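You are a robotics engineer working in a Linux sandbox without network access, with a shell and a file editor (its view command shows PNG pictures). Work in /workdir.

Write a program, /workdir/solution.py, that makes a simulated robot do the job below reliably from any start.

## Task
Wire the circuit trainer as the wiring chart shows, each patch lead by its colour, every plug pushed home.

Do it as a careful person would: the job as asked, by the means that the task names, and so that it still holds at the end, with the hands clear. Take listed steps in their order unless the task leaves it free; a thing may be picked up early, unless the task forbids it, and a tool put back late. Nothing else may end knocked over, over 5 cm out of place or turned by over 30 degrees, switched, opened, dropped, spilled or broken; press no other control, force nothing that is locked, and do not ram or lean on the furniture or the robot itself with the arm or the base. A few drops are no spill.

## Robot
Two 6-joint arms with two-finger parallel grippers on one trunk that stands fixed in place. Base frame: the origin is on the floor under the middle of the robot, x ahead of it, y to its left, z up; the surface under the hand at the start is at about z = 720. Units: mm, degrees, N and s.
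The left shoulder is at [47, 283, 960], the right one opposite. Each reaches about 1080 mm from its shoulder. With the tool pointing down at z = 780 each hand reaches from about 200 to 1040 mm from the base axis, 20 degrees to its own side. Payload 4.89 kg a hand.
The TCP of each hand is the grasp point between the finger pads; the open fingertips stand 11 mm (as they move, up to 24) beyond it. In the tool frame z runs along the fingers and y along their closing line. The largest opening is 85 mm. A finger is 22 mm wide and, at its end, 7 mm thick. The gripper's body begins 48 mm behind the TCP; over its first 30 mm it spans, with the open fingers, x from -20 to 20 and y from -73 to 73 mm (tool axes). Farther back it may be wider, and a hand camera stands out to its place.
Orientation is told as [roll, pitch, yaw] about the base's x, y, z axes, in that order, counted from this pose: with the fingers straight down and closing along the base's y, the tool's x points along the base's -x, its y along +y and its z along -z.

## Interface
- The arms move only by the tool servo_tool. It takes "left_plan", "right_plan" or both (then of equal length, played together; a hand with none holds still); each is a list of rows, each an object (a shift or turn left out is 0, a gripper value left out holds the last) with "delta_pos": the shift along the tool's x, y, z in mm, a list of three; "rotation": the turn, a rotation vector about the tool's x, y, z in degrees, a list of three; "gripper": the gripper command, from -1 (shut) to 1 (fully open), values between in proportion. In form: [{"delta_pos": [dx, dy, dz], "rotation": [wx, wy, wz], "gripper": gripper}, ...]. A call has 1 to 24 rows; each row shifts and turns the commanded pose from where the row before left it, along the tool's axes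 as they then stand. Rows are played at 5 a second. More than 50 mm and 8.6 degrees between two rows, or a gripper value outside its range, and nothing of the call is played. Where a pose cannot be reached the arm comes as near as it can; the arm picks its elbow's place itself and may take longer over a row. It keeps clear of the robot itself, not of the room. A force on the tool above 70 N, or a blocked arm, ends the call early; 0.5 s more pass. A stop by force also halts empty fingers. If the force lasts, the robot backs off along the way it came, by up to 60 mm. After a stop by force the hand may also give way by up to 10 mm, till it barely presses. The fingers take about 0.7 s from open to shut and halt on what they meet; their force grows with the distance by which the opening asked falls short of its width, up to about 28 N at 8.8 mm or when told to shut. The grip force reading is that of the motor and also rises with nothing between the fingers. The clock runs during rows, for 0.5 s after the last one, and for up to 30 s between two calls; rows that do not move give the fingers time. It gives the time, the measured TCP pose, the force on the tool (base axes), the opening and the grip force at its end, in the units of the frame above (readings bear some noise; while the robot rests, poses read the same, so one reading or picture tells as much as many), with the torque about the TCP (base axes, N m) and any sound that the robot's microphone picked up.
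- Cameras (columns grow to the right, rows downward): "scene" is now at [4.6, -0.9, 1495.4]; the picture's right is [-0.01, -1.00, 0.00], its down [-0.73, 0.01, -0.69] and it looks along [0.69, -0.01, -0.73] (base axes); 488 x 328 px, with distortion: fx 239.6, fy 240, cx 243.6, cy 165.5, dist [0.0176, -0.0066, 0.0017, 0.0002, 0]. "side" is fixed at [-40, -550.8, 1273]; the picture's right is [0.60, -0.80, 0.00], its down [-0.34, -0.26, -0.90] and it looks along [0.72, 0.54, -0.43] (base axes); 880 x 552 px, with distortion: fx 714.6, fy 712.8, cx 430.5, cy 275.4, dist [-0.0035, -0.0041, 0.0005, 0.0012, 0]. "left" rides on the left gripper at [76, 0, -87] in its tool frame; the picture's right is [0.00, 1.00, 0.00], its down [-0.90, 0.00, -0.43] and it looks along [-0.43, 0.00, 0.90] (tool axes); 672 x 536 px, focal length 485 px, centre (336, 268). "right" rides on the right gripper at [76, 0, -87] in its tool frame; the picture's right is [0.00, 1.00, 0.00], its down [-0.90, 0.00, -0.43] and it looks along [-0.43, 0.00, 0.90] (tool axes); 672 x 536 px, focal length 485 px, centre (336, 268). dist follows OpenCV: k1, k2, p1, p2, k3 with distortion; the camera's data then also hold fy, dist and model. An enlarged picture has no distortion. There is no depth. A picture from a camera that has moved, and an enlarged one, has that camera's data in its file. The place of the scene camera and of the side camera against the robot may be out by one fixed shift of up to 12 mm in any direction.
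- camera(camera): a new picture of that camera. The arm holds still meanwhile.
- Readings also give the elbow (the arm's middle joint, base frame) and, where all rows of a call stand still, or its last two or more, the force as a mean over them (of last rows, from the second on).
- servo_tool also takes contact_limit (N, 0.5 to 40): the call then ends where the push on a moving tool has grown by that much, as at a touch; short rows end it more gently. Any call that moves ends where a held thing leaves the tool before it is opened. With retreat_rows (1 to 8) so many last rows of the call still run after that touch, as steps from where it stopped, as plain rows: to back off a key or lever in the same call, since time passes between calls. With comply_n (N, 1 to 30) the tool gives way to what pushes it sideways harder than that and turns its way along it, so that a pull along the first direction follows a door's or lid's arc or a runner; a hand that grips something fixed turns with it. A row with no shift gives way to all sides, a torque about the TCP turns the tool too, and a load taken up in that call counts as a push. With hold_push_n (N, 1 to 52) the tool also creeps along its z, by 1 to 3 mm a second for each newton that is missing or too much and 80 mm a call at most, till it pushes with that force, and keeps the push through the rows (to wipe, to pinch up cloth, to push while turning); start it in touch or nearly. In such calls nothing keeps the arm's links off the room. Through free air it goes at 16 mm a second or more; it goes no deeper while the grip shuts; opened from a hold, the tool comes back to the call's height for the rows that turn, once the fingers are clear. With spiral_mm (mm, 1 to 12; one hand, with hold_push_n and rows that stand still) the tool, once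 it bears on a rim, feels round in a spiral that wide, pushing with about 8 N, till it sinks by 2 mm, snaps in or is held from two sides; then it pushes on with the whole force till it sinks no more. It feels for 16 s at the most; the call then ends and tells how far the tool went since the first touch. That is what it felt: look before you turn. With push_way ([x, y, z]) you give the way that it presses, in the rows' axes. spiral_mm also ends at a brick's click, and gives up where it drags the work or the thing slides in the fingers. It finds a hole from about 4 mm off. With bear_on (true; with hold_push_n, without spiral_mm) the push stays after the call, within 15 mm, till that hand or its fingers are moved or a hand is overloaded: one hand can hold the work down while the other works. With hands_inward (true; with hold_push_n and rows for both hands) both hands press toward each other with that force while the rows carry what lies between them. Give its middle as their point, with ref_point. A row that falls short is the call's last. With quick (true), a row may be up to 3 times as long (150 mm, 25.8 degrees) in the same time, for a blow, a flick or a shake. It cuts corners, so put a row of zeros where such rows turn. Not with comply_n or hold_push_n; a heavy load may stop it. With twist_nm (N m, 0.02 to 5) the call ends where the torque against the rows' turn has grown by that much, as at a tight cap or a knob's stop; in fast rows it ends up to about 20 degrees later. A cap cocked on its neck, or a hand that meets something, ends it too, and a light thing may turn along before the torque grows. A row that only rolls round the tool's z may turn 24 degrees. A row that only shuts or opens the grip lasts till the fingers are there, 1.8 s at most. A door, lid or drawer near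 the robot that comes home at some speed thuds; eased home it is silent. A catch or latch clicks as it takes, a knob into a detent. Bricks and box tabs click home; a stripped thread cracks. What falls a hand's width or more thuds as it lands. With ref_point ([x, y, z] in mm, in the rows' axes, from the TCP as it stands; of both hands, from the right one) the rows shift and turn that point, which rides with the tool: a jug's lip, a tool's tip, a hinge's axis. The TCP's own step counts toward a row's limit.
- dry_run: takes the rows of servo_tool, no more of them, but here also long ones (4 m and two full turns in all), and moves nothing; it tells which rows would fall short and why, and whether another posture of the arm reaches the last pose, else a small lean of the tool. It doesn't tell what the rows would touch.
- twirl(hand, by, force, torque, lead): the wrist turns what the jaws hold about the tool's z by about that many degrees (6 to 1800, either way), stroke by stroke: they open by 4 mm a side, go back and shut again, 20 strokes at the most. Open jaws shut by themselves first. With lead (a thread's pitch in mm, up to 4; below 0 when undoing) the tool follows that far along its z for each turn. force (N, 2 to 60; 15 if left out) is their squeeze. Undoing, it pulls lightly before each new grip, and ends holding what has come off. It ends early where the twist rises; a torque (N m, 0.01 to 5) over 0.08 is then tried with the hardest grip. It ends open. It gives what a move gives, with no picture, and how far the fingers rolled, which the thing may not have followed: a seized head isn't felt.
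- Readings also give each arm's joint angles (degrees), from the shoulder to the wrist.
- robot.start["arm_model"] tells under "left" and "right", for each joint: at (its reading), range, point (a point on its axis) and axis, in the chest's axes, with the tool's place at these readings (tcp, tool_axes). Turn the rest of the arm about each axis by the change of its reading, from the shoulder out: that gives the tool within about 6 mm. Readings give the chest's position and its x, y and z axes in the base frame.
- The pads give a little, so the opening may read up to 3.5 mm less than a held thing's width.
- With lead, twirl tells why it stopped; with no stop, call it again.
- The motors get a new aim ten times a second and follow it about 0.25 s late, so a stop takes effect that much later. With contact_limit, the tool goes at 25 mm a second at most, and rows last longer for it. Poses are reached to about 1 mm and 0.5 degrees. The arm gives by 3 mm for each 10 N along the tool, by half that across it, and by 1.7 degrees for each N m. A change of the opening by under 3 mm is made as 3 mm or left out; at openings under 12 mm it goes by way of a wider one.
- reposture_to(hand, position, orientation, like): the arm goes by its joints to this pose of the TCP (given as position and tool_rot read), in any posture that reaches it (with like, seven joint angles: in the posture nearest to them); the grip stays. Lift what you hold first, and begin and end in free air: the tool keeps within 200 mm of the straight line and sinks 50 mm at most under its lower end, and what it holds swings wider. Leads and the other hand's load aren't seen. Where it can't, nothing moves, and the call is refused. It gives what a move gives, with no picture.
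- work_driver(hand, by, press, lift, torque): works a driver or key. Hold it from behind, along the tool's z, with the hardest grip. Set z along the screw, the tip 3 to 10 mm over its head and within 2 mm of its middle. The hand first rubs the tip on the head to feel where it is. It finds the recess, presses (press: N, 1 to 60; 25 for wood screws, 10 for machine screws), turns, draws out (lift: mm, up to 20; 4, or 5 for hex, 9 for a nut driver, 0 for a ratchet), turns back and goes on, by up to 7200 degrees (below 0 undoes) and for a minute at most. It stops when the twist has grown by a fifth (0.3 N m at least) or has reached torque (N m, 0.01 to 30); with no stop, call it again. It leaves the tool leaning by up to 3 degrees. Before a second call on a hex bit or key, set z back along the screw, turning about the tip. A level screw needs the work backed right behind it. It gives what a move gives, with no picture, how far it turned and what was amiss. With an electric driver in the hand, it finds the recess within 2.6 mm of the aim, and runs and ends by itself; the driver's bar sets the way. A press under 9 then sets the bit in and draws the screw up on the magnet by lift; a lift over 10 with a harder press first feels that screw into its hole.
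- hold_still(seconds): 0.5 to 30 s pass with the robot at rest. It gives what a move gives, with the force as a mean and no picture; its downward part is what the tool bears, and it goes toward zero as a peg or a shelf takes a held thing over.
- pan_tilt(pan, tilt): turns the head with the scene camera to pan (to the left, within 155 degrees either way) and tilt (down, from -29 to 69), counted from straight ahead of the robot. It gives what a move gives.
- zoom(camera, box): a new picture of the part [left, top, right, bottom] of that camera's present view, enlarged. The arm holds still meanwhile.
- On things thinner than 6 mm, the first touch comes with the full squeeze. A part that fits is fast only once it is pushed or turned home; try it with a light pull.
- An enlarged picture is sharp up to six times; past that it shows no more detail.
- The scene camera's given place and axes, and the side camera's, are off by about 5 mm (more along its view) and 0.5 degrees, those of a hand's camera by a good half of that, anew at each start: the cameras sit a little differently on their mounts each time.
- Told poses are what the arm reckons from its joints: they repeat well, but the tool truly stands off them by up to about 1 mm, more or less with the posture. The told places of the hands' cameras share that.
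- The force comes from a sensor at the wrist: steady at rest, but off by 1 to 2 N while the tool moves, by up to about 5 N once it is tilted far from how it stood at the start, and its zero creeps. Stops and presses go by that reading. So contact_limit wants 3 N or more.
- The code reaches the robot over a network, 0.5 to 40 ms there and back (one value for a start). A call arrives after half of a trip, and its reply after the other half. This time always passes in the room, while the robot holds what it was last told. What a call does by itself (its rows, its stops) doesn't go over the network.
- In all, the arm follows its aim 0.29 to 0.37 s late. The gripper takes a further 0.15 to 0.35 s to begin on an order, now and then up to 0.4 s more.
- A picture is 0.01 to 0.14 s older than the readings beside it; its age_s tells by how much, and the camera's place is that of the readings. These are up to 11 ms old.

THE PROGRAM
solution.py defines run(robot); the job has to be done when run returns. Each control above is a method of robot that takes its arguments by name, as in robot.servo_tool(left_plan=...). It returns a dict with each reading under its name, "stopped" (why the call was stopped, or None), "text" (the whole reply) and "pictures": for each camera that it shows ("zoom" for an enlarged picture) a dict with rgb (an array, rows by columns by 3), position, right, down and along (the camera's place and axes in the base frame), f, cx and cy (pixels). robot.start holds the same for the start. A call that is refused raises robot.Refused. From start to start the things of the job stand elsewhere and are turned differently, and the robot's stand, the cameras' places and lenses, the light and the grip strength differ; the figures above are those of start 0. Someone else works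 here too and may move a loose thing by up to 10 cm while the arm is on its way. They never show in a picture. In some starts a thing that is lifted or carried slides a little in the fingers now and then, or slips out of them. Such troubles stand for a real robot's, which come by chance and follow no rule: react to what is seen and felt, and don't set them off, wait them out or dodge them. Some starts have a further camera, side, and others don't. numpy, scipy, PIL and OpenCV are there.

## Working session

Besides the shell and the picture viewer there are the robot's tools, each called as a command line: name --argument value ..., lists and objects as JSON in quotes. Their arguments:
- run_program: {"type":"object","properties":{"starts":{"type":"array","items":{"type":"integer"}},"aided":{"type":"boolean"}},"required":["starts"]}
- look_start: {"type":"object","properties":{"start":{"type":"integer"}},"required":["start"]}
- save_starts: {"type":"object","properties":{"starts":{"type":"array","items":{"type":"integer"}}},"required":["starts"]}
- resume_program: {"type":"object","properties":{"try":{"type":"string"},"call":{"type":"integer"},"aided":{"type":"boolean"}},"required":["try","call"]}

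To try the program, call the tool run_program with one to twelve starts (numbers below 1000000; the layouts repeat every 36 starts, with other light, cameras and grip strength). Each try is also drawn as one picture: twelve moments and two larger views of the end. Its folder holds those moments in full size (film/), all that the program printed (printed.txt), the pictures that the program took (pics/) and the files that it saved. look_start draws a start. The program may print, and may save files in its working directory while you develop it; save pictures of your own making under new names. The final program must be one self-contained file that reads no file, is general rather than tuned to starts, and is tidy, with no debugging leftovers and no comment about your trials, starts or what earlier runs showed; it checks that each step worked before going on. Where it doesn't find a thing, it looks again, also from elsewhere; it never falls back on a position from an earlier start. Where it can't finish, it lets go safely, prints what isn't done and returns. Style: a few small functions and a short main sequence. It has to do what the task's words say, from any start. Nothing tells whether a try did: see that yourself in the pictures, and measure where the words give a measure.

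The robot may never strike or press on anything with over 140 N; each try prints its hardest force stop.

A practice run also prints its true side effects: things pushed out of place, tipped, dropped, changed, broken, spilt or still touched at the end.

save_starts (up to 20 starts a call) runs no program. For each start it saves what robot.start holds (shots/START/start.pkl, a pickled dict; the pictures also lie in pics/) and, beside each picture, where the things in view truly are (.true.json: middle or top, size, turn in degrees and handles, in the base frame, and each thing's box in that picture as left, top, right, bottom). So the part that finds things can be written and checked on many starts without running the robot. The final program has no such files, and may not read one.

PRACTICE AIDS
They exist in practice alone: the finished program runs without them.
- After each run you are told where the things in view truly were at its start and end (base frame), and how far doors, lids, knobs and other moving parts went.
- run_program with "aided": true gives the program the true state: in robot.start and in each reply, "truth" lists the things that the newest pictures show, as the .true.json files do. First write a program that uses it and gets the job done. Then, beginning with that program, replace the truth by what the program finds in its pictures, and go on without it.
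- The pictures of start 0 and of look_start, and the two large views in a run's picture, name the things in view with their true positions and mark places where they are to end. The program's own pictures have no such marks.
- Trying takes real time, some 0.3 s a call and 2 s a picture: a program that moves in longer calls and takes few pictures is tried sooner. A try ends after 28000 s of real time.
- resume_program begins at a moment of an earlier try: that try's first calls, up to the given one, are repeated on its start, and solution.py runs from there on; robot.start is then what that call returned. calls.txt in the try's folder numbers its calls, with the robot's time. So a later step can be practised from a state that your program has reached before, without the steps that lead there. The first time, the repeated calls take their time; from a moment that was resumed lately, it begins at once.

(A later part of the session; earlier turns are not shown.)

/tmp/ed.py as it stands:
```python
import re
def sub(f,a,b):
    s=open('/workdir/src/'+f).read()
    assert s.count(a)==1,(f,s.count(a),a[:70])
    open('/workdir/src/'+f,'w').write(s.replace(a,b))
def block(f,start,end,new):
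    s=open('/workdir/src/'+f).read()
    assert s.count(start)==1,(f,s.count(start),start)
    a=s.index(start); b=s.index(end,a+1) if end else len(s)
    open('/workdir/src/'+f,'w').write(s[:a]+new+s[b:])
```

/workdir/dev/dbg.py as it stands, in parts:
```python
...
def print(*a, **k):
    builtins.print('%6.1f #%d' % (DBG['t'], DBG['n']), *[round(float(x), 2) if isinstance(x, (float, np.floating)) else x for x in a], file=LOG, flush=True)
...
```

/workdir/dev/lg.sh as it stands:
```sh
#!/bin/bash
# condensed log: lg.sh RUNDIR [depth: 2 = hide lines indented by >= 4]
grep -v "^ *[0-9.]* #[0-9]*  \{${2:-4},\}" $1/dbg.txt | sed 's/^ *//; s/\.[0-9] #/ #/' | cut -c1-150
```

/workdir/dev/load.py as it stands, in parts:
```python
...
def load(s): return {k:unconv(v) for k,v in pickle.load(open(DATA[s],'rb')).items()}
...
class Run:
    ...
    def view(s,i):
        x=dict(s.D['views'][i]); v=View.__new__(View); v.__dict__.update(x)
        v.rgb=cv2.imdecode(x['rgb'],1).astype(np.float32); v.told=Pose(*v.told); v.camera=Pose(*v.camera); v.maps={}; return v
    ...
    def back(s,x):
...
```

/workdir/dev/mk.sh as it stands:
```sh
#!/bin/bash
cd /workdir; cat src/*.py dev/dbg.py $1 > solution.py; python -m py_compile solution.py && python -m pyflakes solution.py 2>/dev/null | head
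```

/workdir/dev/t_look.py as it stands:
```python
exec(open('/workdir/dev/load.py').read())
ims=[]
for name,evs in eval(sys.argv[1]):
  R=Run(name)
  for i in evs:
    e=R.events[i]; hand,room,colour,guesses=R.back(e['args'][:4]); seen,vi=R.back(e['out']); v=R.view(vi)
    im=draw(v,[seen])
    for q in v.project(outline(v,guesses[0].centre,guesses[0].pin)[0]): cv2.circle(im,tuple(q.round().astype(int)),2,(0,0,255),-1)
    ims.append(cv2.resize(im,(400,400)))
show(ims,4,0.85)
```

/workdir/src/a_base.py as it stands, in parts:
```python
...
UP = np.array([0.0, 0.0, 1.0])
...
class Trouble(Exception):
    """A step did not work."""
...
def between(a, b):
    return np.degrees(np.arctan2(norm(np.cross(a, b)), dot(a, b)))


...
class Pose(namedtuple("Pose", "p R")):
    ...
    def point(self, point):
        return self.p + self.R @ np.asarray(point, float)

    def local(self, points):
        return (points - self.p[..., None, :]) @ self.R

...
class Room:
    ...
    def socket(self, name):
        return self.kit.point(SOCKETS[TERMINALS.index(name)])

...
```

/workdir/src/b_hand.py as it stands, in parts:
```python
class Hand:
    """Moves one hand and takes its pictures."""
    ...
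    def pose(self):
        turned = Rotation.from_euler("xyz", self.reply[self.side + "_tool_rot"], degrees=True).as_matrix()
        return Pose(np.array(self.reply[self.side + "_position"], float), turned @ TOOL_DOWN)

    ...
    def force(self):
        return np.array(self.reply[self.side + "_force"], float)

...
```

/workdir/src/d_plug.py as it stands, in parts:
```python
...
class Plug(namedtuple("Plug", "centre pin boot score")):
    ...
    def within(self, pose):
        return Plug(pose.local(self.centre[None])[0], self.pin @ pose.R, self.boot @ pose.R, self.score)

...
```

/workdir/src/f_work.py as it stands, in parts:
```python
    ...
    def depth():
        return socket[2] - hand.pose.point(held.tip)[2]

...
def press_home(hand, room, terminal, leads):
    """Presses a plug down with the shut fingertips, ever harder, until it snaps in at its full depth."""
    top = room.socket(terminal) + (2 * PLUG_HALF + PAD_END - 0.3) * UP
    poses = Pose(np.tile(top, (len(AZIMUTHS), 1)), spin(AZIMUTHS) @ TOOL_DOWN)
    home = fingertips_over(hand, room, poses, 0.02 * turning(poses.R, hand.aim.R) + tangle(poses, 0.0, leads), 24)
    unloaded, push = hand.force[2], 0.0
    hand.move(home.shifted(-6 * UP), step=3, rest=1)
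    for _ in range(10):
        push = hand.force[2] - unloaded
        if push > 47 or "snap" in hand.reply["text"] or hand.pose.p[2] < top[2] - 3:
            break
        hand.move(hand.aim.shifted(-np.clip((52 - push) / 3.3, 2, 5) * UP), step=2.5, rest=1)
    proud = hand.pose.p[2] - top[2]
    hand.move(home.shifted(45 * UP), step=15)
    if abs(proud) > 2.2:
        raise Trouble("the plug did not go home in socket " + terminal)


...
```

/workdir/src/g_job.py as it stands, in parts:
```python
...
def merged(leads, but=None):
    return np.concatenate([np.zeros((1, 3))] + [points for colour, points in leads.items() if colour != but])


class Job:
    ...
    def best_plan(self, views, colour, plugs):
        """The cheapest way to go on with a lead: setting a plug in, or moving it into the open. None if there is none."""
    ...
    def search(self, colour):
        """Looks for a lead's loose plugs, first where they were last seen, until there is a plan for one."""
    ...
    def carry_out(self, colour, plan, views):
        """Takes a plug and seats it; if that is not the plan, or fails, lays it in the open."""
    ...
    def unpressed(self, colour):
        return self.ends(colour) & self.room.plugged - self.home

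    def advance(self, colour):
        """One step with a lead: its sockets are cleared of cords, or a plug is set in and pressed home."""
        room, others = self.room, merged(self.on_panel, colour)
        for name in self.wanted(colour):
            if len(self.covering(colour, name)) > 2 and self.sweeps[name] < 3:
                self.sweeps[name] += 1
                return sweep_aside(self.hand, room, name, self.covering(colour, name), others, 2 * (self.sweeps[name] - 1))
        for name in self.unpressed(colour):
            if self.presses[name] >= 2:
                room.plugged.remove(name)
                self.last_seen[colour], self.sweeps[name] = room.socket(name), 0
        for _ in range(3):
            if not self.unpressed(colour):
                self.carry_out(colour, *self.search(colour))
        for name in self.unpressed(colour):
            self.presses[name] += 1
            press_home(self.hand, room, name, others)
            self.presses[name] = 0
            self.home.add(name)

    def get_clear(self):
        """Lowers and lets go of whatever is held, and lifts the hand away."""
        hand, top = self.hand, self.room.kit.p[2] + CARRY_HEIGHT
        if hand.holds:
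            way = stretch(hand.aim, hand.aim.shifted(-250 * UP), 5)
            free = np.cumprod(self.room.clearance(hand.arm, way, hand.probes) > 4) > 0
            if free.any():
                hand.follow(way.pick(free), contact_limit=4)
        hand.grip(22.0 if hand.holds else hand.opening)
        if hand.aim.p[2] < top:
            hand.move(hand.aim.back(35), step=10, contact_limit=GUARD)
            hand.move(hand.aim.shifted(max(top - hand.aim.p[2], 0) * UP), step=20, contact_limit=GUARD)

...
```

```bash
cd /workdir; cat > /tmp/e3.py <<'E'
exec(open('/workdir/dev/ed.py').read())
sub('f_work.py','''    """Presses a plug down with the shut fingertips, ever harder, until it snaps in at its full depth."""''','''    """Presses a plug down with the shut fingertips, ever harder, until it snaps in; gives how far it still stands out."""''')
sub('f_work.py','''    if abs(proud) > 2.2:
        raise Trouble("the plug did not go home in socket " + terminal)
''','''    return proud
''')
sub('f_work.py','    unloaded, push = hand.force[2], 0.0\n','    unloaded = hand.force[2]\n')
block('g_job.py','        for name in self.unpressed(colour):\n            if self.presses','    def get_clear(','''        for _ in range(3):
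            if not self.unpressed(colour):
                self.carry_out(colour, *self.search(colour))
        for name in self.unpressed(colour):
            self.press(colour, name)

    def press(self, colour, name):
        """Presses a plug home. One that is gone, or has twice refused, counts as loose again."""
        self.presses[name] += 1
        proud = press_home(self.hand, self.room, name, merged(self.on_panel, colour))
        if abs(proud) < 2.2:
            self.presses[name] = 0
            return self.home.add(name)
        if proud < 0 or self.presses[name] >= 2:
            self.room.plugged.remove(name)
            self.last_seen[colour], self.sweeps[name] = self.room.socket(name), 0
        raise Trouble("the plug did not go home in socket " + name)

''')
E
python /tmp/e3.py; sed -n '/def check_panel/,/def covering/p' src/g_job.py; cat > dev/t_x.py <<'E'
exec(open('/workdir/dev/load.py').read())
for name,evs in (('014_start2',(171,187,124,137)),('014_start3',(73,149,354))):
  R=Run(name)
  for i in evs:
    e=R.events[i]; job,views,colour,plugs=R.back(e['args']); views=[R.view(k) for k in views]
    Hand.reaches=lambda *a:True; Hand.park=lambda *a:None
    t0=time.time(); p=job.best_plan(views,colour,plugs)
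    if p is None: print(i,None); continue
    h=p.plug.within(p.grasp.pose)
    print(i,colour,p.terminal,'cost %.1f/%.1f slack %.0f tilt %.0f'%(p.cost,p.grasp.cost,p.grasp.slack,between(p.grasp.pose.R[:,2],-UP)),job.room.kit.local(p.grasp.pose.point([0,0,20])[None])[0].round(),'lean',np.degrees(np.arctan2(h.pin[0],h.pin[2])).round(),'boot',h.boot.round(1),'%.1fs'%(time.time()-t0))
E
python dev/t_x.py
```

```text
    def check_panel(self):
        """Looks at which plugs stand in their sockets, how deep, and at how the cords lie over the panel."""
        room = self.room
        views = self.hand.survey(room, room.kit.point([-5, 0, 0]), 370)
        if len(views) < 3:
            raise Trouble("the panel could not be looked at")
        room.prints = room.prints or printed_places(views, room)
        self.on_panel = lead_points(views, room, room.kit.point([-50, 0, 0]), 190, 150, step=3.0)
        for colour, name in ((colour, name) for colour in COLOURS for name in self.wiring[colour]):
            filled, plug = standing_plug(views, room, colour, name)
            offset = plug.centre - room.socket(name) - PLUG_HALF * UP
            if filled < 0.5:
                room.plugged.discard(name)
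            elif filled > 0.85 and plug.score > 0.62 and norm(offset[:2]) < 2.5 and offset[2] < PIN_LENGTH - 1.5:
                room.plugged.add(name)
                if offset[2] > 4.5:
                    self.home.discard(name)
        self.home &= room.plugged

    def covering(self, colour, name):
171 black None cost 30.5/14.5 slack 84 tilt 19 [115.  20. -22.] lean -150.0 boot [0.2 0.9 0.5] 2.0s
187 black None cost 28.5/12.5 slack 92 tilt 27 [110.  22. -21.] lean -168.0 boot [-0.3  0.9 -0.2] 1.0s
124 black None cost 13.6/5.6 slack 44 tilt 25 [ 92. 192. -31.] lean -123.0 boot [ 0.8 -0.6  0.1] 1.2s
137 black None cost 15.9/3.9 slack 0 tilt 16 [-111.  247.  -36.] lean -75.0 boot [-0.3 -0.3 -0.9] 1.3s
73 blue A2 cost 5.0/2.2 slack 0 tilt 66 [  -4. -396.  -39.] lean 30.0 boot [ 0.2  1.  -0.1] 1.3s
149 black None cost 13.3/5.3 slack 43 tilt 17 [ 77. 215. -17.] lean -88.0 boot [-0.5 -0.8 -0.4] 1.3s
354 blue None cost 15.4/7.4 slack 26 tilt 15 [ -37. -120.   11.] lean -67.0 boot [-0.8  0.5 -0.4] 2.4s
```

```bash
cd /workdir; dev/mk.sh
```

```text
(no output)
```

run_program --starts '[4,5]' --aided true

```text
start 4: the program ran to its end; ended at 1382 s after 872 calls; force stops 0; side effects: none; picture: runs/015_start4/film.png
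truly, at the start (base frame, mm): red patch lead middle [624.0, 263.0, 737.0]; red patch plug middle [723.0, 285.0, 757.0], turned -90.0 degrees; red patch plug middle [723.0, 240.0, 757.0], turned -90.0 degrees; black patch lead middle [760.0, 172.0, 757.0]; black patch plug middle [789.0, 174.0, 728.0], turned 24.0 degrees; black patch plug middle [808.0, 124.0, 726.0], turned 43.0 degrees; yellow patch lead middle [669.0, -274.0, 741.0]; yellow patch plug middle [723.0, -245.0, 757.0], turned -90.0 degrees; yellow patch plug middle [769.0, -263.0, 735.0], turned -66.0 degrees; blue patch lead middle [697.0, -362.0, 740.0]; blue patch plug middle [758.0, -323.0, 735.0], turned -10.0 degrees; blue patch plug middle [712.0, -462.0, 726.0], turned 15.0 degrees; circuit trainer middle [668.0, -50.0, 778.0], turned -90.0 degrees; trainer kit board middle [613.0, -50.0, 733.0], turned -90.0 degrees; wiring chart middle [949.0, -51.0, 853.0], turned -91.0 degrees
truly, at the end (base frame, mm): red patch lead middle [578.0, 60.0, 800.0]; red patch plug middle [650.0, 75.0, 783.0], turned -74.0 degrees; red patch plug middle [651.0, 5.0, 783.0], turned -62.0 degrees; black patch lead middle [631.0, -37.0, 795.0]; black patch plug middle [606.0, 5.0, 783.0], turned -179.0 degrees; black patch plug middle [650.0, -110.0, 783.0], turned 26.0 degrees; yellow patch lead middle [567.0, -211.0, 760.0]; yellow patch plug middle [606.0, -110.0, 783.0], turned -34.0 degrees; yellow patch plug middle [651.0, -175.0, 784.0], turned -78.0 degrees; blue patch lead middle [623.0, -41.0, 785.0]; blue patch plug middle [606.0, 75.0, 784.0], turned 9.0 degrees; blue patch plug middle [606.0, -175.0, 783.0], turned -113.0 degrees

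start 5: the program ran to its end; ended at 480 s after 279 calls; force stops 4, the hardest at 197 N; side effects: none; picture: runs/015_start5/film.png
truly, at the start (base frame, mm): red patch lead middle [686.0, 321.0, 736.0]; red patch plug middle [796.0, 354.0, 735.0], turned -10.0 degrees; red patch plug middle [773.0, 290.0, 757.0], turned -90.0 degrees; black patch lead middle [812.0, 197.0, 766.0]; black patch plug middle [811.0, 252.0, 735.0], turned -28.0 degrees; black patch plug middle [846.0, 170.0, 729.0], turned 64.0 degrees; yellow patch lead middle [867.0, -192.0, 773.0]; yellow patch plug middle [800.0, -204.0, 735.0], turned -9.0 degrees; yellow patch plug middle [805.0, -242.0, 735.0], turned -26.0 degrees; blue patch lead middle [749.0, -374.0, 731.0]; blue patch plug middle [773.0, -290.0, 757.0], turned -90.0 degrees; blue patch plug middle [822.0, -347.0, 735.0], turned 125.0 degrees; circuit trainer middle [718.0, 0.0, 778.0], turned -90.0 degrees; trainer kit board middle [663.0, 0.0, 733.0], turned -90.0 degrees
truly, at the end (base frame, mm): red patch lead middle [710.0, 292.0, 735.0]; red patch plug middle [819.0, 329.0, 735.0], turned -6.0 degrees; red patch plug middle [797.0, 262.0, 757.0], turned -89.0 degrees; black patch lead middle [733.0, 107.0, 784.0]; black patch plug middle [821.0, 162.0, 735.0], turned -175.0 degrees; black patch plug middle [701.0, 90.0, 794.0], turned -90.0 degrees; yellow patch lead middle [873.0, -186.0, 762.0]; yellow patch plug middle [827.0, -232.0, 735.0], turned 2.0 degrees; yellow patch plug middle [835.0, -269.0, 736.0], turned -1.0 degrees; blue patch lead middle [689.0, 13.0, 814.0]; blue patch plug middle [685.0, -153.0, 783.0], turned -143.0 degrees; blue patch plug middle [681.0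, 97.0, 784.0], turned -106.0 degrees; wiring chart middle [959.0, -79.0, 853.0], turned -90.0 degrees; circuit trainer middle [745.0, -27.0, 778.0], turned -89.0 degrees; trainer kit board middle [692.0, -30.0, 733.0], turned -89.0 degrees
```

```bash
cd /workdir; dev/lg.sh runs/015_start5 7; cat runs/015_start5/printed.txt | tail -5
```

```text
29 #23     drift [-2.1 -1.  -0.1]
62 #56       stand L fill 0.24 s0.47 [-0.9 -0.2 -0.4]
62 #56       stand 96 fill 0.51 s0.46 [ 0.6 -0.5 -2.4]
62 #56       stand N fill 0.22 s0.51 [ 0.9 -0.3 -0.9]
62 #56 e0 PANEL v14 home   
77 #70 e9 yellow v18+4 @57,291 
77 #70 e10 black v18+4 @57,291 88,247,-39 pin 5,9,-0 s0.65 err 1 | 123,176,-40 pin -4,3,9 s0.55 err 14
77 #70 e11 red v18+4 @57,291 77,362,-38 pin -2,-10,1 s0.88 err 2 | 53,290,-11 pin 0,-0,-10 s0.78 err 2
77 #70 e12 blue v18+4 @57,291 
82 #72     drift [ 0.5 -0.4  2.4]
92 #84 e14 yellow v22+4 @60,-290 84,-248,-38 pin 4,9,-0 s0.83 err 1 | 80,-211,-34 pin 2,9,-3 s0.64 err 3
92 #84 e15 blue v22+4 @60,-290 98,-351,-38 pin 8,6,1 s0.83 err 2 | 55,-290,-11 pin 0,-0,-10 s0.81 err 2
92 #85 e17 PLAN r blue 55,-290,-11 -> A2 lean 0 cost 3.1/0.7 tilt 0
104 #90     look e18 v26 [-0.1  0.4 -0.1] ang 2 s1.00 err 1
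109 #92       force [-0.2  0.4 -0.7] z -48.4 w 12.8
111 #94     look e19 v27 [-0.2  0.1 -0.6] ang 1 s0.54 err 2
124 #97     look e20 v28 [0.1 0.2 0.1] ang 0 s0.54 err 1
129 #100     look e22 v29 [-0.   0.1 -0.1] ang 0 s0.54 err 1
138 #105     look e23 v30 [-0.2  0.1  0.9] ang 1 s0.54 err 1
138 #105   set in A2 looks 2 depth 10.3 boot -10,-1,-0
142 #108       force [-0.5  0.2 -1.4] z 17.3 w 0.0
147 #111       force [-0.9  0.6 19.6] z 3.3 w 0.0
148 #112       heard : snap
148 #112       force [-2.7 -1.8 20.4] z -1.0 w 0.0
164 #126       stand L fill 0.22 s0.48 [-1.  -0.2 -0.6]
164 #126       stand 96 fill 0.52 s0.42 [ 0.4 -0.8 -1.9]
164 #126       stand A1 fill 0.21 s0.49 [-1.1 -0.4 -1.2]
164 #126       stand N fill 0.23 s0.48 [ 0.8 -0.3 -0.8]
164 #126       stand A2 fill 1.00 s0.85 [-0.6  0.2  3.4]
164 #126 e25 PANEL v31 home A2   
175 #138 e34 blue v35+4 @69,-310 88,-332,-37 pin 7,-7,-1 s0.75 err 2
175 #139 e36 PLAN r blue 88,-332,-37 -> None slack 93 cost 15.6/7.6 tilt 0
187 #144       force [ 0.1  0.7 -0.1] z -76.8 w 2.9
209 #149   laid at -56,-231,-18 tilt 0
228 #165 e38 blue v39+4 @-120,-269 -108,-240,-37 pin -10,-1,-0 s0.75 err 2
228 #166 e40 PLAN r blue -108,-240,-37 -> N lean 44 cost 8.7/7.6 tilt 44
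234 #170     look e41 v43 [-0.2  0.1  0.2] ang 0 s0.87 err 2
239 #172       force [0.7 0.9 1.1] z -75.2 w 12.8
241 #174     look e42 v44 [0.7 0.  0.7] ang 1 s0.71 err 1
262 #176     drift [-0.8 -1.2  1.6]
262 #177     look e43 v45 [-0.5  0.  -0.5] ang 2 s0.67 err 2
267 #180     look e45 v46 [ 0.1 -0.   0.3] ang 1 s0.67 err 1
272 #184     look e46 v47 [ 0.1 -0.2  0.2] ang 3 s0.67 err 4
277 #188     look e47 v48 [-0.4 -0.1  0.3] ang 3 s0.67 err 2
285 #192   set in N looks 3 depth 11.3 boot -10,1,0
290 #195       force [ 1.8 -1.2 -1.1] z -5.5 w 0.0
297 #198       heard : snap
297 #198       force [-0.6 -0.8 11.3] z 0.2 w 0.0
310 #212       stand L fill 0.29 s0.48 [-1.  -0.  -0.4]
310 #212       stand 96 fill 0.33 s0.48 [ 0.6 -0.6 -0.9]
310 #212       stand N fill 1.00 s0.65 [-0.1 -0.5 -0.4]
310 #212       stand A2 fill 1.00 s0.86 [-0.4  0.6  0.8]
310 #212 e49 PANEL v49 home A2 N   cov 96:12
310 #212 e58 SWEEP 96
313 #213       force [0.8 0.2 0.8] z 210.8 w 0.0
352 #232       stand L fill 0.25 s0.46 [-0.9 -0.1 -0.3]
352 #232       stand 96 fill 0.48 s0.44 [ 0.7 -0.1 -1.5]
352 #232       stand N fill 1.00 s0.84 [ 0.1 -1.1 -0.4]
352 #232       stand A2 fill 1.00 s0.85 [0.7 1.2 0.6]
352 #232 e59 PANEL v53 home A2 N   cov 14:16
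357 #234     drift [ 0.6 -0.4 -3.1]
368 #246 e68 black v57+4 @106,211 88,247,-38 pin 5,9,-1 s0.65 err 2 | 121,169,-42 pin 9,3,-4 s0.63 err 1
368 #247 e70 PLAN l black 121,169,-42 -> 96 lean 44 cost 13.8/10.8 tilt 21
381 #252     look e71 v61 [-0.4  0.6  0.1] ang 1 s0.91 err 1
386 #254       force [ 0.1 -1.   0.8] z -74.7 w 13.3
388 #256     look e72 v62 [-0.5 -0.1 -0.5] ang 1 s0.58 err 1
405 #260     look e73 v63 [ 1.4 -0.2 -1. ] ang 16 s0.65 err 3
410 #263     look e75 v64 [0.1 0.1 0.1] ang 0 s0.66 err 3
415 #267     look e76 v65 [ 0.8  0.  -0.6] ang 27 s0.54 err 10
419 #269   STOP stopped in row 4 (left hand): the arm was blocked (forearm on something outside); the commanded pose
419 #269 Trying again: there is no clear way for the left hand
427 #273 Trying again: the panel could not be looked at
427 #273 Trying again: there is no clear way for the left hand
427 #273 Trying again: the panel could not be looked at
427 #273 Trying again: there is no clear way for the left hand
427 #273 Trying again: the panel could not be looked at
427 #273 Trying again: there is no clear way for the left hand
427 #273 Trying again: the panel could not be looked at
427 #273 Trying again: there is no clear way for the left hand
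427 #273 Trying again: the panel could not be looked at
427 #273 Trying again: there is no clear way for the left hand
427 #273 Trying again: the panel could not be looked at
427 #273 e83 SWEEP 14
461 #274       force [ 0.8 -3.7  0.3] z 210.0 w 0.0
461 #274 Trying again: there is no clear way for the left hand
464 #275   STOP stopped in row 1 (left hand): the force on the tool passed its limit at 136 N (the readings are from
464 #275 Trying again: the panel could not be looked at
464 #275 e85 SWEEP 14
469 #276       force [ 0.  -3.9  0.6] z 189.2 w 0.0
469 #276 Trying again: there is no clear way for the left hand
471 #277   STOP stopped in row 1 (left hand): the force on the tool passed its limit at 197 N (the readings are from
471 #277 Trying again: the panel could not be looked at
471 #277 e87 SWEEP 14
476 #278   STOP stopped in row 1 (left hand): the force on the tool passed its limit at 174 N (the readings are from
476 #278       force [ 0.6 -4.3  0.9] z 181.4 w 6.4
476 #278 Trying again: there is no clear way for the left hand
479 #279   STOP stopped in row 1 (left hand): the force on the tool passed its limit at 159 N (the readings are from
479 #279 Trying again: the panel could not be looked at
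479 #279 Trying again: there is no clear way for the left hand
479 #279 Trying again: the panel could not be looked at
479 #279 Trying again: there is no clear way for the left hand
479 #279 Trying again: the panel could not be looked at
479 #279 Trying again: there is no clear way for the left hand
479 #279 Trying again: the panel could not be looked at
479 #279 Trying again: there is no clear way for the left hand
479 #279 Trying again: the panel could not be looked at
479 #279 Trying again: there is no clear way for the left hand
479 #279 Trying again: the panel could not be looked at
479 #279 Trying again: there is no clear way for the left hand
479 #279 Trying again: the panel could not be looked at
479 #279 Trying again: there is no clear way for the left hand
479 #279 Trying again: the panel could not be looked at
479 #279 Trying again: there is no clear way for the left hand
479 #279 Trying again: the panel could not be looked at
479 #279 Trying again: there is no clear way for the left hand
479 #279 Trying again: the panel could not be looked at
479 #279 Trying again: there is no clear way for the left hand
479 #279 Trying again: the panel could not be looked at
479 #279 Trying again: there is no clear way for the left hand
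479 #279 Trying again: the panel could not be looked at
479 #279 Trying again: there is no clear way for the left hand
479 #279 Trying again: the panel could not be looked at
479 #279 Trying again: there is no clear way for the left hand
479 #279 Trying again: the panel could not be looked at
479 #279 Trying again: there is no clear way for the left hand
479 #279 Trying again: the panel could not be looked at
479 #279 Trying again: there is no clear way for the left hand
479 #279 Trying again: the panel could not be looked at
479 #279 Trying again: there is no clear way for the left hand
479 #279 Trying again: the panel could not be looked at
479 #279 Trying again: there is no clear way for the left hand
479 #279 Trying again: the panel could not be looked at
479 #279 Trying again: there is no clear way for the left hand
479 #279 Trying again: the panel could not be looked at
479 #279 Trying again: there is no clear way for the left hand
479 #279 Trying again: the panel could not be looked at
479 #279 Trying again: there is no clear way for the left hand
479 #279 Trying again: the panel could not be looked at
479 #279 Trying again: there is no clear way for the left hand
479 #279 Trying again: the panel could not be looked at
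479 #279 Trying again: there is no clear way for the left hand
479 #279 Trying again: the panel could not be looked at
479 #279 Trying again: there is no clear way for the left hand
479 #279 Trying again: the panel could not be looked at
479 #279 Trying again: there is no clear way for the left hand
479 #279 Trying again: the panel could not be looked at
479 #279 Trying again: there is no clear way for the left hand
479 #279 Trying again: the panel could not be looked at
479 #279 Trying again: there is no clear way for the left hand
479 #279 Trying again: the panel could not be looked at
479 #279 Trying again: there is no clear way for the left hand
479 #279 Trying again: the panel could not be looked at
479 #279 Trying again: there is no clear way for the left hand
479 #279 Trying again: the panel could not be looked at
479 #279 Trying again: there is no clear way for the left hand
479 #279 Trying again: the panel could not be looked at
479 #279 Trying again: there is no clear way for the left hand
479 #279 Trying again: the panel could not be looked at
479 #279 Trying again: there is no clear way for the left hand
479 #279 Trying again: the panel could not be looked at
479 #279 Trying again: there is no clear way for the left hand
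479 #279 Trying again: the panel could not be looked at
479 #279 Trying again: there is no clear way for the left hand
479 #279 Trying again: the panel could not be looked at
479 #279 Trying again: there is no clear way for the left hand
479 #279 Trying again: the panel could not be looked at
479 #279 Trying again: there is no clear way for the left hand
479 #279 Trying again: the panel could not be looked at
479 #279 Trying again: there is no clear way for the left hand
479 #279 Trying again: the panel could not be looked at
479 #279 Trying again: there is no clear way for the left hand
479 #279 Trying again: the panel could not be looked at
479 #279 Trying again: there is no clear way for the left hand
479 #279 Trying again: the panel could not be looked at
479 #279 Trying again: there is no clear way for the left hand
479 #279 Trying again: the panel could not be looked at
479 #279 Trying again: there is no clear way for the left hand
479 #279 Trying again: the panel could not be looked at
479 #279 Trying again: there is no clear way for the left hand
479 #279 Trying again: the panel could not be looked at
479 #279 Trying again: there is no clear way for the left hand
479 #279 Trying again: the panel could not be looked at
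479 #279 Trying again: there is no clear way for the left hand
479 #279 Trying again: the panel could not be looked at
479 #279 Trying again: there is no clear way for the left hand
479 #279 Trying again: the panel could not be looked at
479 #279 Trying again: there is no clear way for the left hand
479 #279 Trying again: the panel could not be looked at
479 #279 Trying again: there is no clear way for the left hand
479 #279 Trying again: the panel could not be looked at
479 #279 Trying again: there is no clear way for the left hand
479 #279 Trying again: the panel could not be looked at
479 #279 Trying again: there is no clear way for the left hand
479 #279 Trying again: the panel could not be looked at
479 #279 Trying again: there is no clear way for the left hand
479 #279 Trying again: the panel could not be looked at
479 #279 Trying again: there is no clear way for the left hand
479 #279 Trying again: the panel could not be looked at
479 #279 Trying again: there is no clear way for the left hand
479 #279 Trying again: the panel could not be looked at
479 #279 Trying again: there is no clear way for the left hand
479 #279 Trying again: the panel could not be looked at
479 #279 Trying again: there is no clear way for the left hand
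479 #279 Trying again: the panel could not be looked at
479 #279 Trying again: there is no clear way for the left hand
479 #279 Not done, no plug is home in 13, 14, 95, 96, A1, L
479 #279 real 2188 cpu 1344
```

```bash
cd /workdir; dev/lg.sh runs/015_start4 | cut -c1-130; grep -c drift runs/015_start4/dbg.txt; grep "dry:" runs/015_start4/dbg.txt | cut -c1-220 | head -5
```

```text
64 #58 e0 PANEL v15 home   
81 #72 e9 red v19+4 @58,290 55,335,-11 pin -0,0,-10 s0.89 err 2 | 55,290,-11 pin -0,0,-10 s0.84 err 1
81 #72 e10 black v19+4 @58,290 136,178,-47 pin 7,-7,-1 s0.66 err 0 | 120,217,-45 pin 3,9,-3 s0.56 err 1
81 #72 e11 yellow v19+4 @58,290 
81 #72 e12 blue v19+4 @58,290 
96 #86 e14 yellow v23+4 @60,-290 105,-211,-37 pin -9,-4,1 s0.85 err 2 | 53,-196,-9 pin 0,0,-10 s0.72 err 1
96 #86 e15 blue v23+4 @60,-290 40,-406,-46 pin 3,-10,-0 s0.94 err 1 | 86,-280,-36 pin 2,10,1 s0.88 err 3
96 #87 e17 PLAN r blue 40,-406,-46 -> A2 lean 45 cost 3.9/3.0 tilt 44
137 #101   set in A2 looks 0 depth 9.4 boot -10,-1,0
164 #122 e23 PANEL v30 home A2   cov A1:15
176 #134 e32 blue v34+4 @86,-280 76,-261,-37 pin 1,10,1 s0.72 err 2
176 #135 e34 PLAN r blue 76,-261,-37 -> None slack 10 cost 12.0/4.0 tilt 14
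190 #141 Trying again: the fingers did not close on the plug
208 #156 e35 PANEL v38 home A2   cov A1:12
220 #168 e44 blue v42+4 @76,-261 76,-261,-37 pin 1,10,-0 s0.77 err 1
220 #169 e46 PLAN r blue 76,-261,-37 -> None slack 48 cost 13.5/5.5 tilt 29
251 #178   laid at -98,-260,-5 tilt 29
267 #194 e48 blue v46+4 @-83,-296 -127,-226,-35 pin -2,-9,2 s0.79 err 2
267 #195 e50 PLAN r blue -127,-226,-35 -> N lean -75 cost 8.5/6.1 tilt 25
311 #210   set in N looks 0 depth 12.9 boot -10,-3,-0
339 #230 e56 PANEL v53 home A2 N   cov 96:9
339 #230 e65 SWEEP 96
381 #250 e66 PANEL v57 home A2 N   
397 #264 e75 black v61+4 @128,198 120,217,-44 pin 2,9,-2 s0.74 err 1 | 136,178,-47 pin 7,-7,-0 s0.64 err 0
397 #265 e77 PLAN l black 120,217,-44 -> 96 lean 59 cost 7.1/5.0 tilt 22
475 #302   laid at -76,230,-11 tilt 30
481 #305 Trying again: the pin did not find socket 96
498 #320 e88 PANEL v73 home A2 N   
509 #332 e97 black v77+4 @-76,231 -48,223,-38 pin 10,1,-0 s0.80 err 1 | -60,165,-40 pin -10,-1,-1 s0.36 err 64
509 #333 e99 PLAN l black -48,223,-38 -> 96 lean 29 cost 3.4/2.1 tilt 58
556 #353   set in 96 looks 1 depth 13.7 boot -1,10,0
585 #377 e106 PANEL v85 home 96 A2 N   
595 #389 e115 black v89+4 @-60,165 126,188,-43 pin 9,-3,-4 s0.61 err 3
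604 #399 e117 black v89+7 @126,188 127,191,-47 pin 8,-6,-0 s0.71 err 1
604 #400 e119 PLAN l black 127,191,-47 -> None slack 30 cost 16.8/8.8 tilt 17
634 #409   laid at -67,220,-3 tilt 16
650 #425 e121 black v96+4 @-36,232 -51,223,-38 pin 1,10,0 s0.74 err 1
650 #426 e123 PLAN l black -51,223,-38 -> None lean -90 cost 12.8/0.8 tilt 2
681 #437   laid at -92,247,-15 tilt 15
702 #453 e126 black v101+4 @-102,248 -96,210,-36 pin 5,-8,2 s0.66 err 1
702 #454 e128 PLAN l black -96,210,-36 -> 13 lean 45 cost 15.0/14.0 tilt 54
718 #461 Trying again: the fingers did not close on the plug
739 #476 e130 PANEL v106 home 96 A2 N   
750 #488 e139 black v110+4 @-96,210 -67,169,-26 pin -1,-1,-10 s0.41 err 13
759 #498 e141 black v110+7 @-67,169 -68,170,-27 pin -4,5,7 s0.33 err 17
759 #499 e143 PLAN l black -68,170,-27 -> None slack 54 cost 22.4/6.4 tilt 47
789 #508   laid at -202,135,-9 tilt 47
808 #524 e145 black v117+4 @-204,100 -166,153,-38 pin 9,-4,0 s0.82 err 1
808 #525 e147 PLAN l black -166,153,-38 -> 13 lean -59 cost 14.8/11.2 tilt 31
848 #540   set in 13 looks 0 depth 11.7 boot -5,-9,0
878 #561 e153 PANEL v124 home 13 96 A2 N   cov 14:5
878 #561 e162 SWEEP 14
917 #580 e163 PANEL v128 home 13 96 A2 N   
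933 #594 e172 yellow v132+4 @79,-204 106,-212,-37 pin -9,-4,0 s0.87 err 1 | 53,-196,-9 pin -0,-0,-10 s0.66 err 1
933 #595 e174 PLAN r yellow 53,-196,-9 -> A1 lean 0 cost 1.1/0.8 tilt 1
974 #614   set in A1 looks 2 depth 1.8 boot -7,-7,2
986 #621 Trying again: the plug did not go home in socket A1
1003 #636 e182 PANEL v141 home 13 96 A2 N   
1013 #648 e191 yellow v145+4 @-18,-125 108,-211,-38 pin -10,-3,1 s0.88 err 1 | -7,-129,12 pin -7,6,-4 s0.81 err 1
1013 #649 e193 PLAN r yellow -7,-129,12 -> 14 lean 45 cost 4.1/2.5 tilt 42
1051 #667   set in 14 looks 1 depth 12.6 boot -3,-10,-0
1075 #687 e200 PANEL v153 home 13 14 96 A2 N   
1087 #699 e209 yellow v157+4 @99,-204 107,-212,-37 pin -10,-0,0 s0.90 err 1
1087 #700 e211 PLAN r yellow 107,-212,-37 -> None lean 75 cost 9.2/1.2 tilt 22
1117 #710   laid at -24,-275,-13 tilt 20
1133 #726 e214 yellow v162+4 @-31,-279 -39,-269,-38 pin -9,5,0 s0.85 err 1
1133 #727 e216 PLAN r yellow -39,-269,-38 -> A1 lean 44 cost 11.3/3.2 tilt 46
1166 #741   set in A1 looks 0 depth 9.7 boot -9,-4,-0
1192 #761 e222 PANEL v169 home 13 14 96 A1 A2 N   
1207 #775 e231 red v173+4 @55,312 55,290,-10 pin -0,-0,-10 s0.84 err 1 | 55,335,-11 pin -0,0,-10 s0.82 err 2
1207 #776 e233 PLAN l red 55,335,-11 -> L lean 0 cost 0.8/0.7 tilt 1
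1268 #800   set in L looks 2 depth 11.8 boot -10,-2,-1
1295 #821 e241 PANEL v182 home 13 14 96 A1 A2 L N   
1307 #833 e250 red v186+4 @55,290 55,289,-11 pin -0,0,-10 s0.81 err 2
1307 #834 e252 PLAN l red 55,289,-11 -> 95 lean 0 cost 2.8/0.7 tilt 0
1350 #849   set in 95 looks 0 depth 10.7 boot -8,-5,0
1377 #870 e258 PANEL v193 home 13 14 95 96 A1 A2 L N   
1382 #872 All leads are wired.
1382 #872 real 2454 cpu 91
14
```

```bash
cd /workdir; python dev/t_look.py "[('015_start5',(71,72,73,75,76,43,46,47))]"; sed -n '256,280p' runs/015_start5/calls.txt | cut -c1-100 | tr '\n' ';'; grep "STOP" runs/015_start5/dbg.txt | cut -c1-200; ls runs/015_start5 runs/015_start5/film
```

```text
256 388.9 s zoom;257 389.1 s dry_run;258 401.5 s servo_tool;259 405.0 s servo_tool;260 405.0 s zoom;261 407.8 s servo_tool;262 410.2 s servo_tool;263 410.2 s zoom;264 411.8 s servo_tool;265 412.8 s servo_tool;266 415.3 s servo_tool;267 415.3 s zoom;268 416.9 s servo_tool;269 419.4 s servo_tool;270 422.1 s servo_tool;271 424.2 s servo_tool;272 425.6 s servo_tool;273 427.3 s servo_tool;274 461.9 s servo_tool;275 464.4 s servo_tool;276 469.6 s servo_tool;277 471.7 s servo_tool;278 476.5 s servo_tool;279 479.6 s servo_tool; 419.4 #269   STOP stopped in row 4 (left hand): the arm was blocked (forearm on something outside); the commanded pose
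 464.4 #275   STOP stopped in row 1 (left hand): the force on the tool passed its limit at 136 N (the readings are from
 471.7 #277   STOP stopped in row 1 (left hand): the force on the tool passed its limit at 197 N (the readings are from
 476.5 #278   STOP stopped in row 1 (left hand): the force on the tool passed its limit at 174 N (the readings are from
 479.6 #279   STOP stopped in row 1 (left hand): the force on the tool passed its limit at 159 N (the readings are from
runs/015_start5:
calls.txt
dbg.pkl
dbg.txt
film
film.png
pics
printed.txt
solution.py

runs/015_start5/film:
00_0s.png
01_23s.png
02_42s.png
03_68s.png
04_92s.png
05_125s.png
06_148s.png
07_186s.png
08_235s.png
09_311s.png
10_366s.png
11_480s.png
```

View /workdir/dev/a.png

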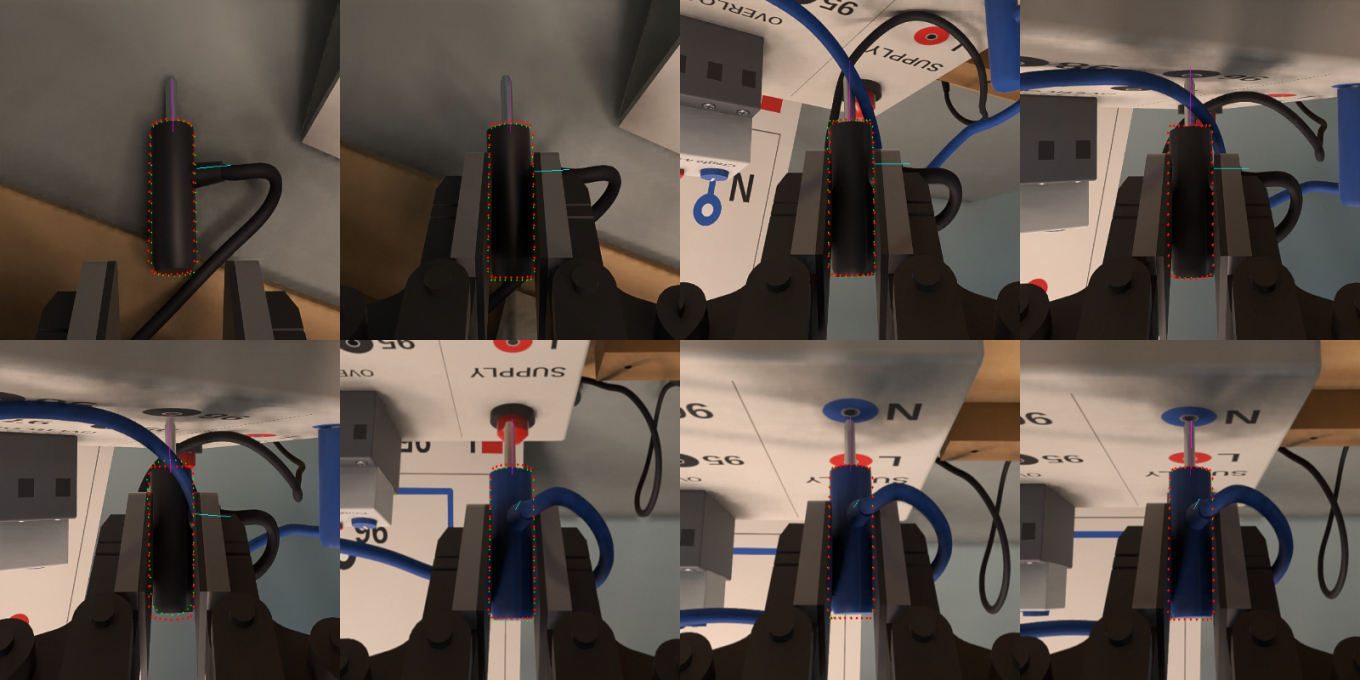

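View /workdir/runs/015_start5/film/11_480s.png

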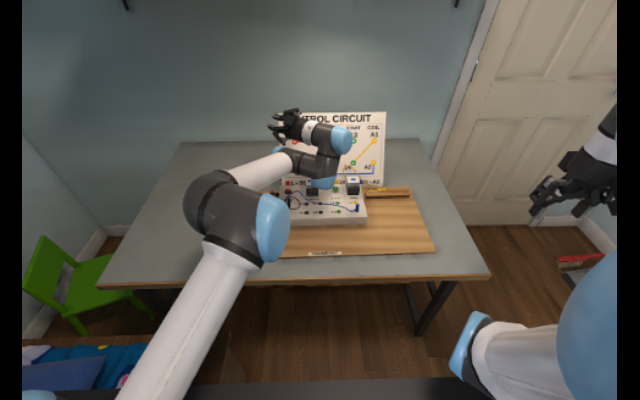

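```bash
cd /workdir; python dev/t_look.py "[('015_start5',(20,22,23)),('015_start4',(176,177,179,180,238))]" ; grep -A12 "e174 PLAN" runs/015_start4/dbg.txt | cut -c1-110;  grep -A14 "e77 PLAN" runs/015_start4/dbg.txt | cut -c1-110; grep -A9 "e233 PLAN" runs/015_start4/dbg.txt | cut -c1-110; grep drift runs/015_start4/dbg.txt | cut -c1-60 | tr -s ' ' | tr '\n' ';'
```

```text
 933.3 #595 e174 PLAN r yellow 53,-196,-9 -> A1 lean 0 cost 1.1/0.8 tilt 1
 944.9 #599     look e175 v136 [ 0.  -0.7  0.1] ang 2 s0.81 err 0
 949.9 #601       force [0.3 0.5 0.8] z -44.8 w 12.7
 952.0 #603     look e176 v137 [-0.1 -0.3 -0. ] ang 1 s0.62 err 1
 960.8 #606     look e177 v138 [-0.1  0.1 -0.1] ang 0 s0.54 err 1
 965.6 #609     look e179 v139 [ 5.  -0.3 -1.7] ang 25 s0.62 err 8
 974.3 #614     look e180 v140 [-0.7 -0.1 -1.1] ang 1 s0.29 err 7
 974.3 #614   set in A1 looks 2 depth 1.8 boot -7,-7,2
 979.2 #617       force [ 0.3  0.1 -0.2] z 18.3 w 0.0
 986.5 #621 Trying again: the plug did not go home in socket A1
1003.7 #636       stand 13 fill 0.97 s0.86 [ 0.7 -0.4 -2.1]
1003.7 #636       stand 96 fill 1.00 s0.76 [ 0.4  0.2 -2.8]
1003.7 #636       stand A1 fill 0.62 s0.45 [2.3 2.1 9.9]
 397.7 #265 e77 PLAN l black 120,217,-44 -> 96 lean 59 cost 7.1/5.0 tilt 22
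 408.9 #270     look e78 v65 [-0.6 -0.1 -0.2] ang 1 s0.85 err 1
 413.7 #272       force [ 1.8 -2.9  1.8] z -76.7 w 12.7
 415.8 #274     look e79 v66 [-0.3 -0.6  0.7] ang 3 s0.99 err 2
 432.8 #278     look e80 v67 [0.3 0.  0.2] ang 1 s0.98 err 2
 437.6 #281     look e82 v68 [ 0.  -0.4  0.2] ang 0 s0.96 err 2
 442.4 #285     look e83 v69 [-0.1 -0.2  0.3] ang 1 s0.96 err 3
 447.3 #289     look e84 v70 [ 0.1  0.2 -0. ] ang 1 s0.96 err 3
 452.2 #293     look e85 v71 [-0.3 -0.1  0.6] ang 2 s0.96 err 3
 457.2 #297     look e86 v72 [-0.2  0.1  0.4] ang 2 s0.96 err 3
 475.2 #302   laid at -76,230,-11 tilt 30
 481.3 #305 Trying again: the pin did not find socket 96
 498.9 #320       stand L fill 0.24 s0.46 [-1.4  0.  -0.4]
 498.9 #320       stand 96 fill 0.61 s0.41 [-0.4 -1.8 -1. ]
 498.9 #320       stand N fill 1.00 s0.77 [-0.9 -0.5 -1.2]
1207.9 #776 e233 PLAN l red 55,335,-11 -> L lean 0 cost 0.8/0.7 tilt 1
1224.7 #781     look e234 v177 [-0.   0.1  0. ] ang 1 s0.96 err 2
1229.5 #783       force [-0.3  0.3  0.4] z -48.0 w 12.7
1231.6 #785     look e235 v178 [-0.1 -0.1 -0.5] ang 0 s0.54 err 1
1245.4 #788     look e236 v179 [ 0.  -0.   0.6] ang 0 s0.54 err 2
1250.6 #791     look e238 v180 [ 4.8 -0.3 -2.3] ang 25 s0.62 err 7
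1259.2 #796     look e239 v181 [-3.8 -0.4 -0.4] ang 28 s0.54 err 2
1268.3 #800       force [-3.5  0.1 14.7] z -17.9 w 12.7
1268.3 #800   set in L looks 2 depth 11.8 boot -10,-2,-1
1273.5 #803       force [ 0.4  0.4 -1. ] z 10.4 w 0.0
 73.1 #62 drift [1. 1.2 0.7]; 86.2 #74 drift [1.1 1.4 0.7]; 169.0 #124 drift [ 1.6 -0.9 1.9]; 201.2 #146 drift [ 0. -0.6 1.6]; 332.4 #220 drift [ 1.2 -0.1 -0.9]; 386.9 #252 drift [-0.4 0. 2.9]; 583.6 #373 drift [-0.1 -0.6 -1.4]; 593.8 #385 drift [-1. -0.7 -1. ]; 840.0 #536 drift [-1.1 -1.1 0.9]; 895.4 #564 drift [-1. -0.7 1.3];1197.3 #763 drift [ 1.8 -0.8 3.2];1293.7 #817 drift [-1.3 -0.8 0.5];1299.7 #823 drift [ 1.2 0.1 -0.9];1375.0 #866 drift [ 0.7 -0.7 -1.2];
```

View /workdir/dev/a.png

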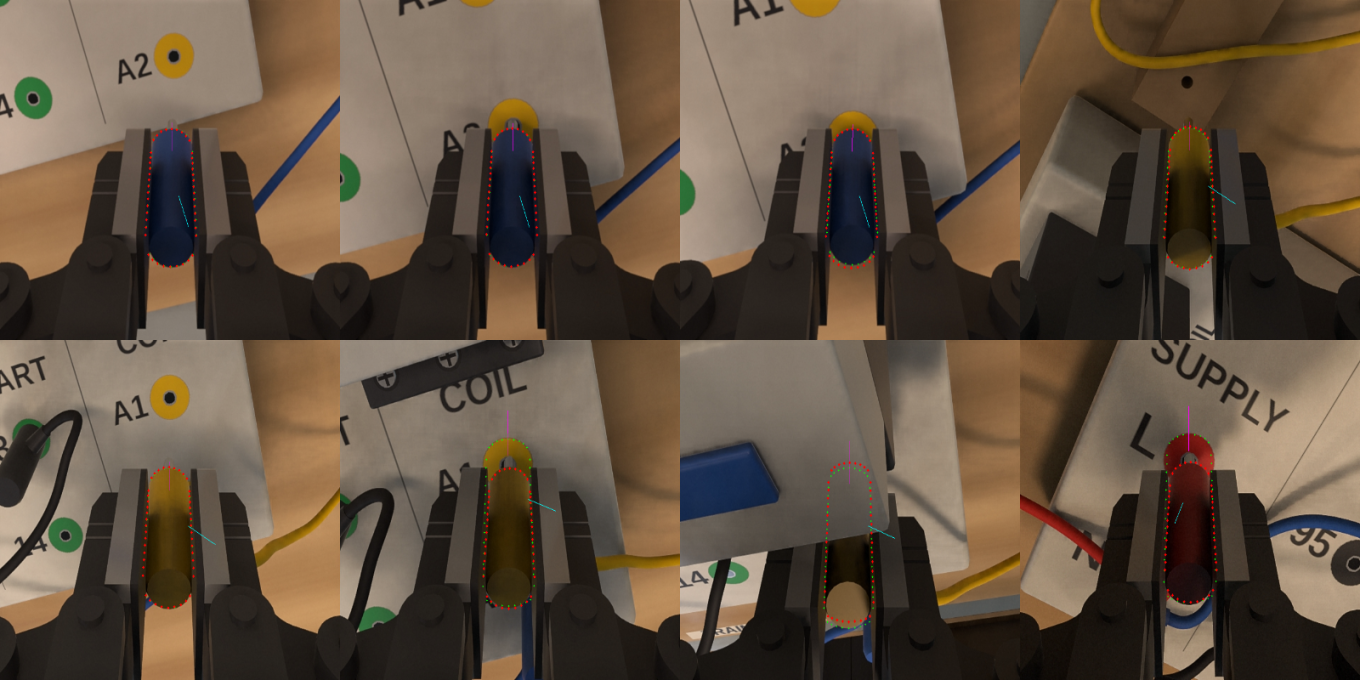

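```bash
cd /workdir; tail -32 runs/011_start30/solution.py | cut -c1-170; cat runs/011_start30/printed.txt | cut -c1-220 | head -20; grep -l spiral runs/*/solution.py
```

```text
    print('e%d PLAN' % e['i'], hand.side, colour, job.room.kit.local(plan.plug.centre[None])[0].round(), '->', plan.terminal, 'cord' if plan.by_cord else 'body', 'cost %.
          'boot %s' % (upright(h, UP, 0, plan.azimuth).R @ h.boot @ job.room.kit.R).round(1)[:2] if plan.terminal else '')
spy(Job, 'loose_plugs', _lp); spy(Job, 'carry_out', before=_co); spy(Job, 'plans'); spy(Job, 'check_panel')
spy(globals(), 'look_again', lambda e, r, hand, room, colour, *a: print('    e%d v%d' % (e['i'], r[1].id), truth_of(r[1], colour, r[0])))
_run = run
def run(robot):
    t0 = time.time()
    try: _run(Spy(robot))
    except Exception: print(traceback.format_exc()); builtins.print(traceback.format_exc()[-300:])
    print('real %.0f cpu %.0f' % (time.time() - t0, time.process_time()))
    for e in DBG['events']:
        if e['name'] == 'plans': e['out'] = e.get('out', [])[:10]
    pickle.dump(dict(DBG, start={k: v for k, v in robot.start.items() if k != 'pictures'}), open('dbg.pkl', 'wb'))
def run(robot):
    import pickle
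    builtins.print([k for k in robot.start if 'left' not in k and 'right' not in k])
    robot.start['arm_model']=pickle.load(open('/workdir/shots/30/start.pkl','rb'))['arm_model']
    h=Hand(robot,'right'); h.opening=85.
    r=robot.servo_tool(right_plan=[{'delta_pos':[0,0,-40]}]*2); builtins.print(r['text'][:400]); h.reply=r; h.aim=h.pose
    h.move(h.rest)
    L=Hand(robot,'left')
    room=Room(standing_at([518,0,0],773),standing_at([717,2,1.5],720,30))
    mid=room.kit.point([-60,0,0])
    for lean in ((27,0),(6,-25),(-13,0),(6,25)):
        try: h.look(room,mid,lean,370)
        except Trouble as t: builtins.print(lean,t,h.reply['text'][:700])
    for x in (420,380,340,300,260,220):
      for y in (-300,-150,0,150):
        goal=Pose(np.array([x,y,950.]),TOOL_DOWN)
        d=h.pose.local(goal.p[None])[0]; rv=Rotation.from_matrix(h.pose.R.T@goal.R).as_rotvec(degrees=True)
        t=robot.dry_run(right_plan=[{'delta_pos':d.tolist(),'rotation':rv.tolist()}])
        print(x,y,room.clearance(h.arm,stack([goal]),h.probes),{k:v for k,v in t.items() if k!='pictures'})
['stopped', 'text', 't', 'chest position', 'chest axes', 'head pan, tilt', 'pictures', 'arm_model']
t: 5.5
left_position: [399.9, 519.4, 1090.3]
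left_tool_rot: [0.0, 0.0, 0.0]
left_force: [0.2, -0.2, 0.2]
left_torque: [0.03, 0.02, -0.01]
left_width: 85.1
left_gripper_force: 0.0
left_joint angles: [-38.6, -22.6, 0.0, 115.6, 92.9, 90.0, -38.6]
left_elbow: [-63.8, 313.1, 1352.1]
right_position: [660.5, -259.5, 1087.5]
right_tool_rot: [0.0, 0.7, 0.1]
right_force: [-0.1, -0.2, 0.0]
right_torque: [0.0
```

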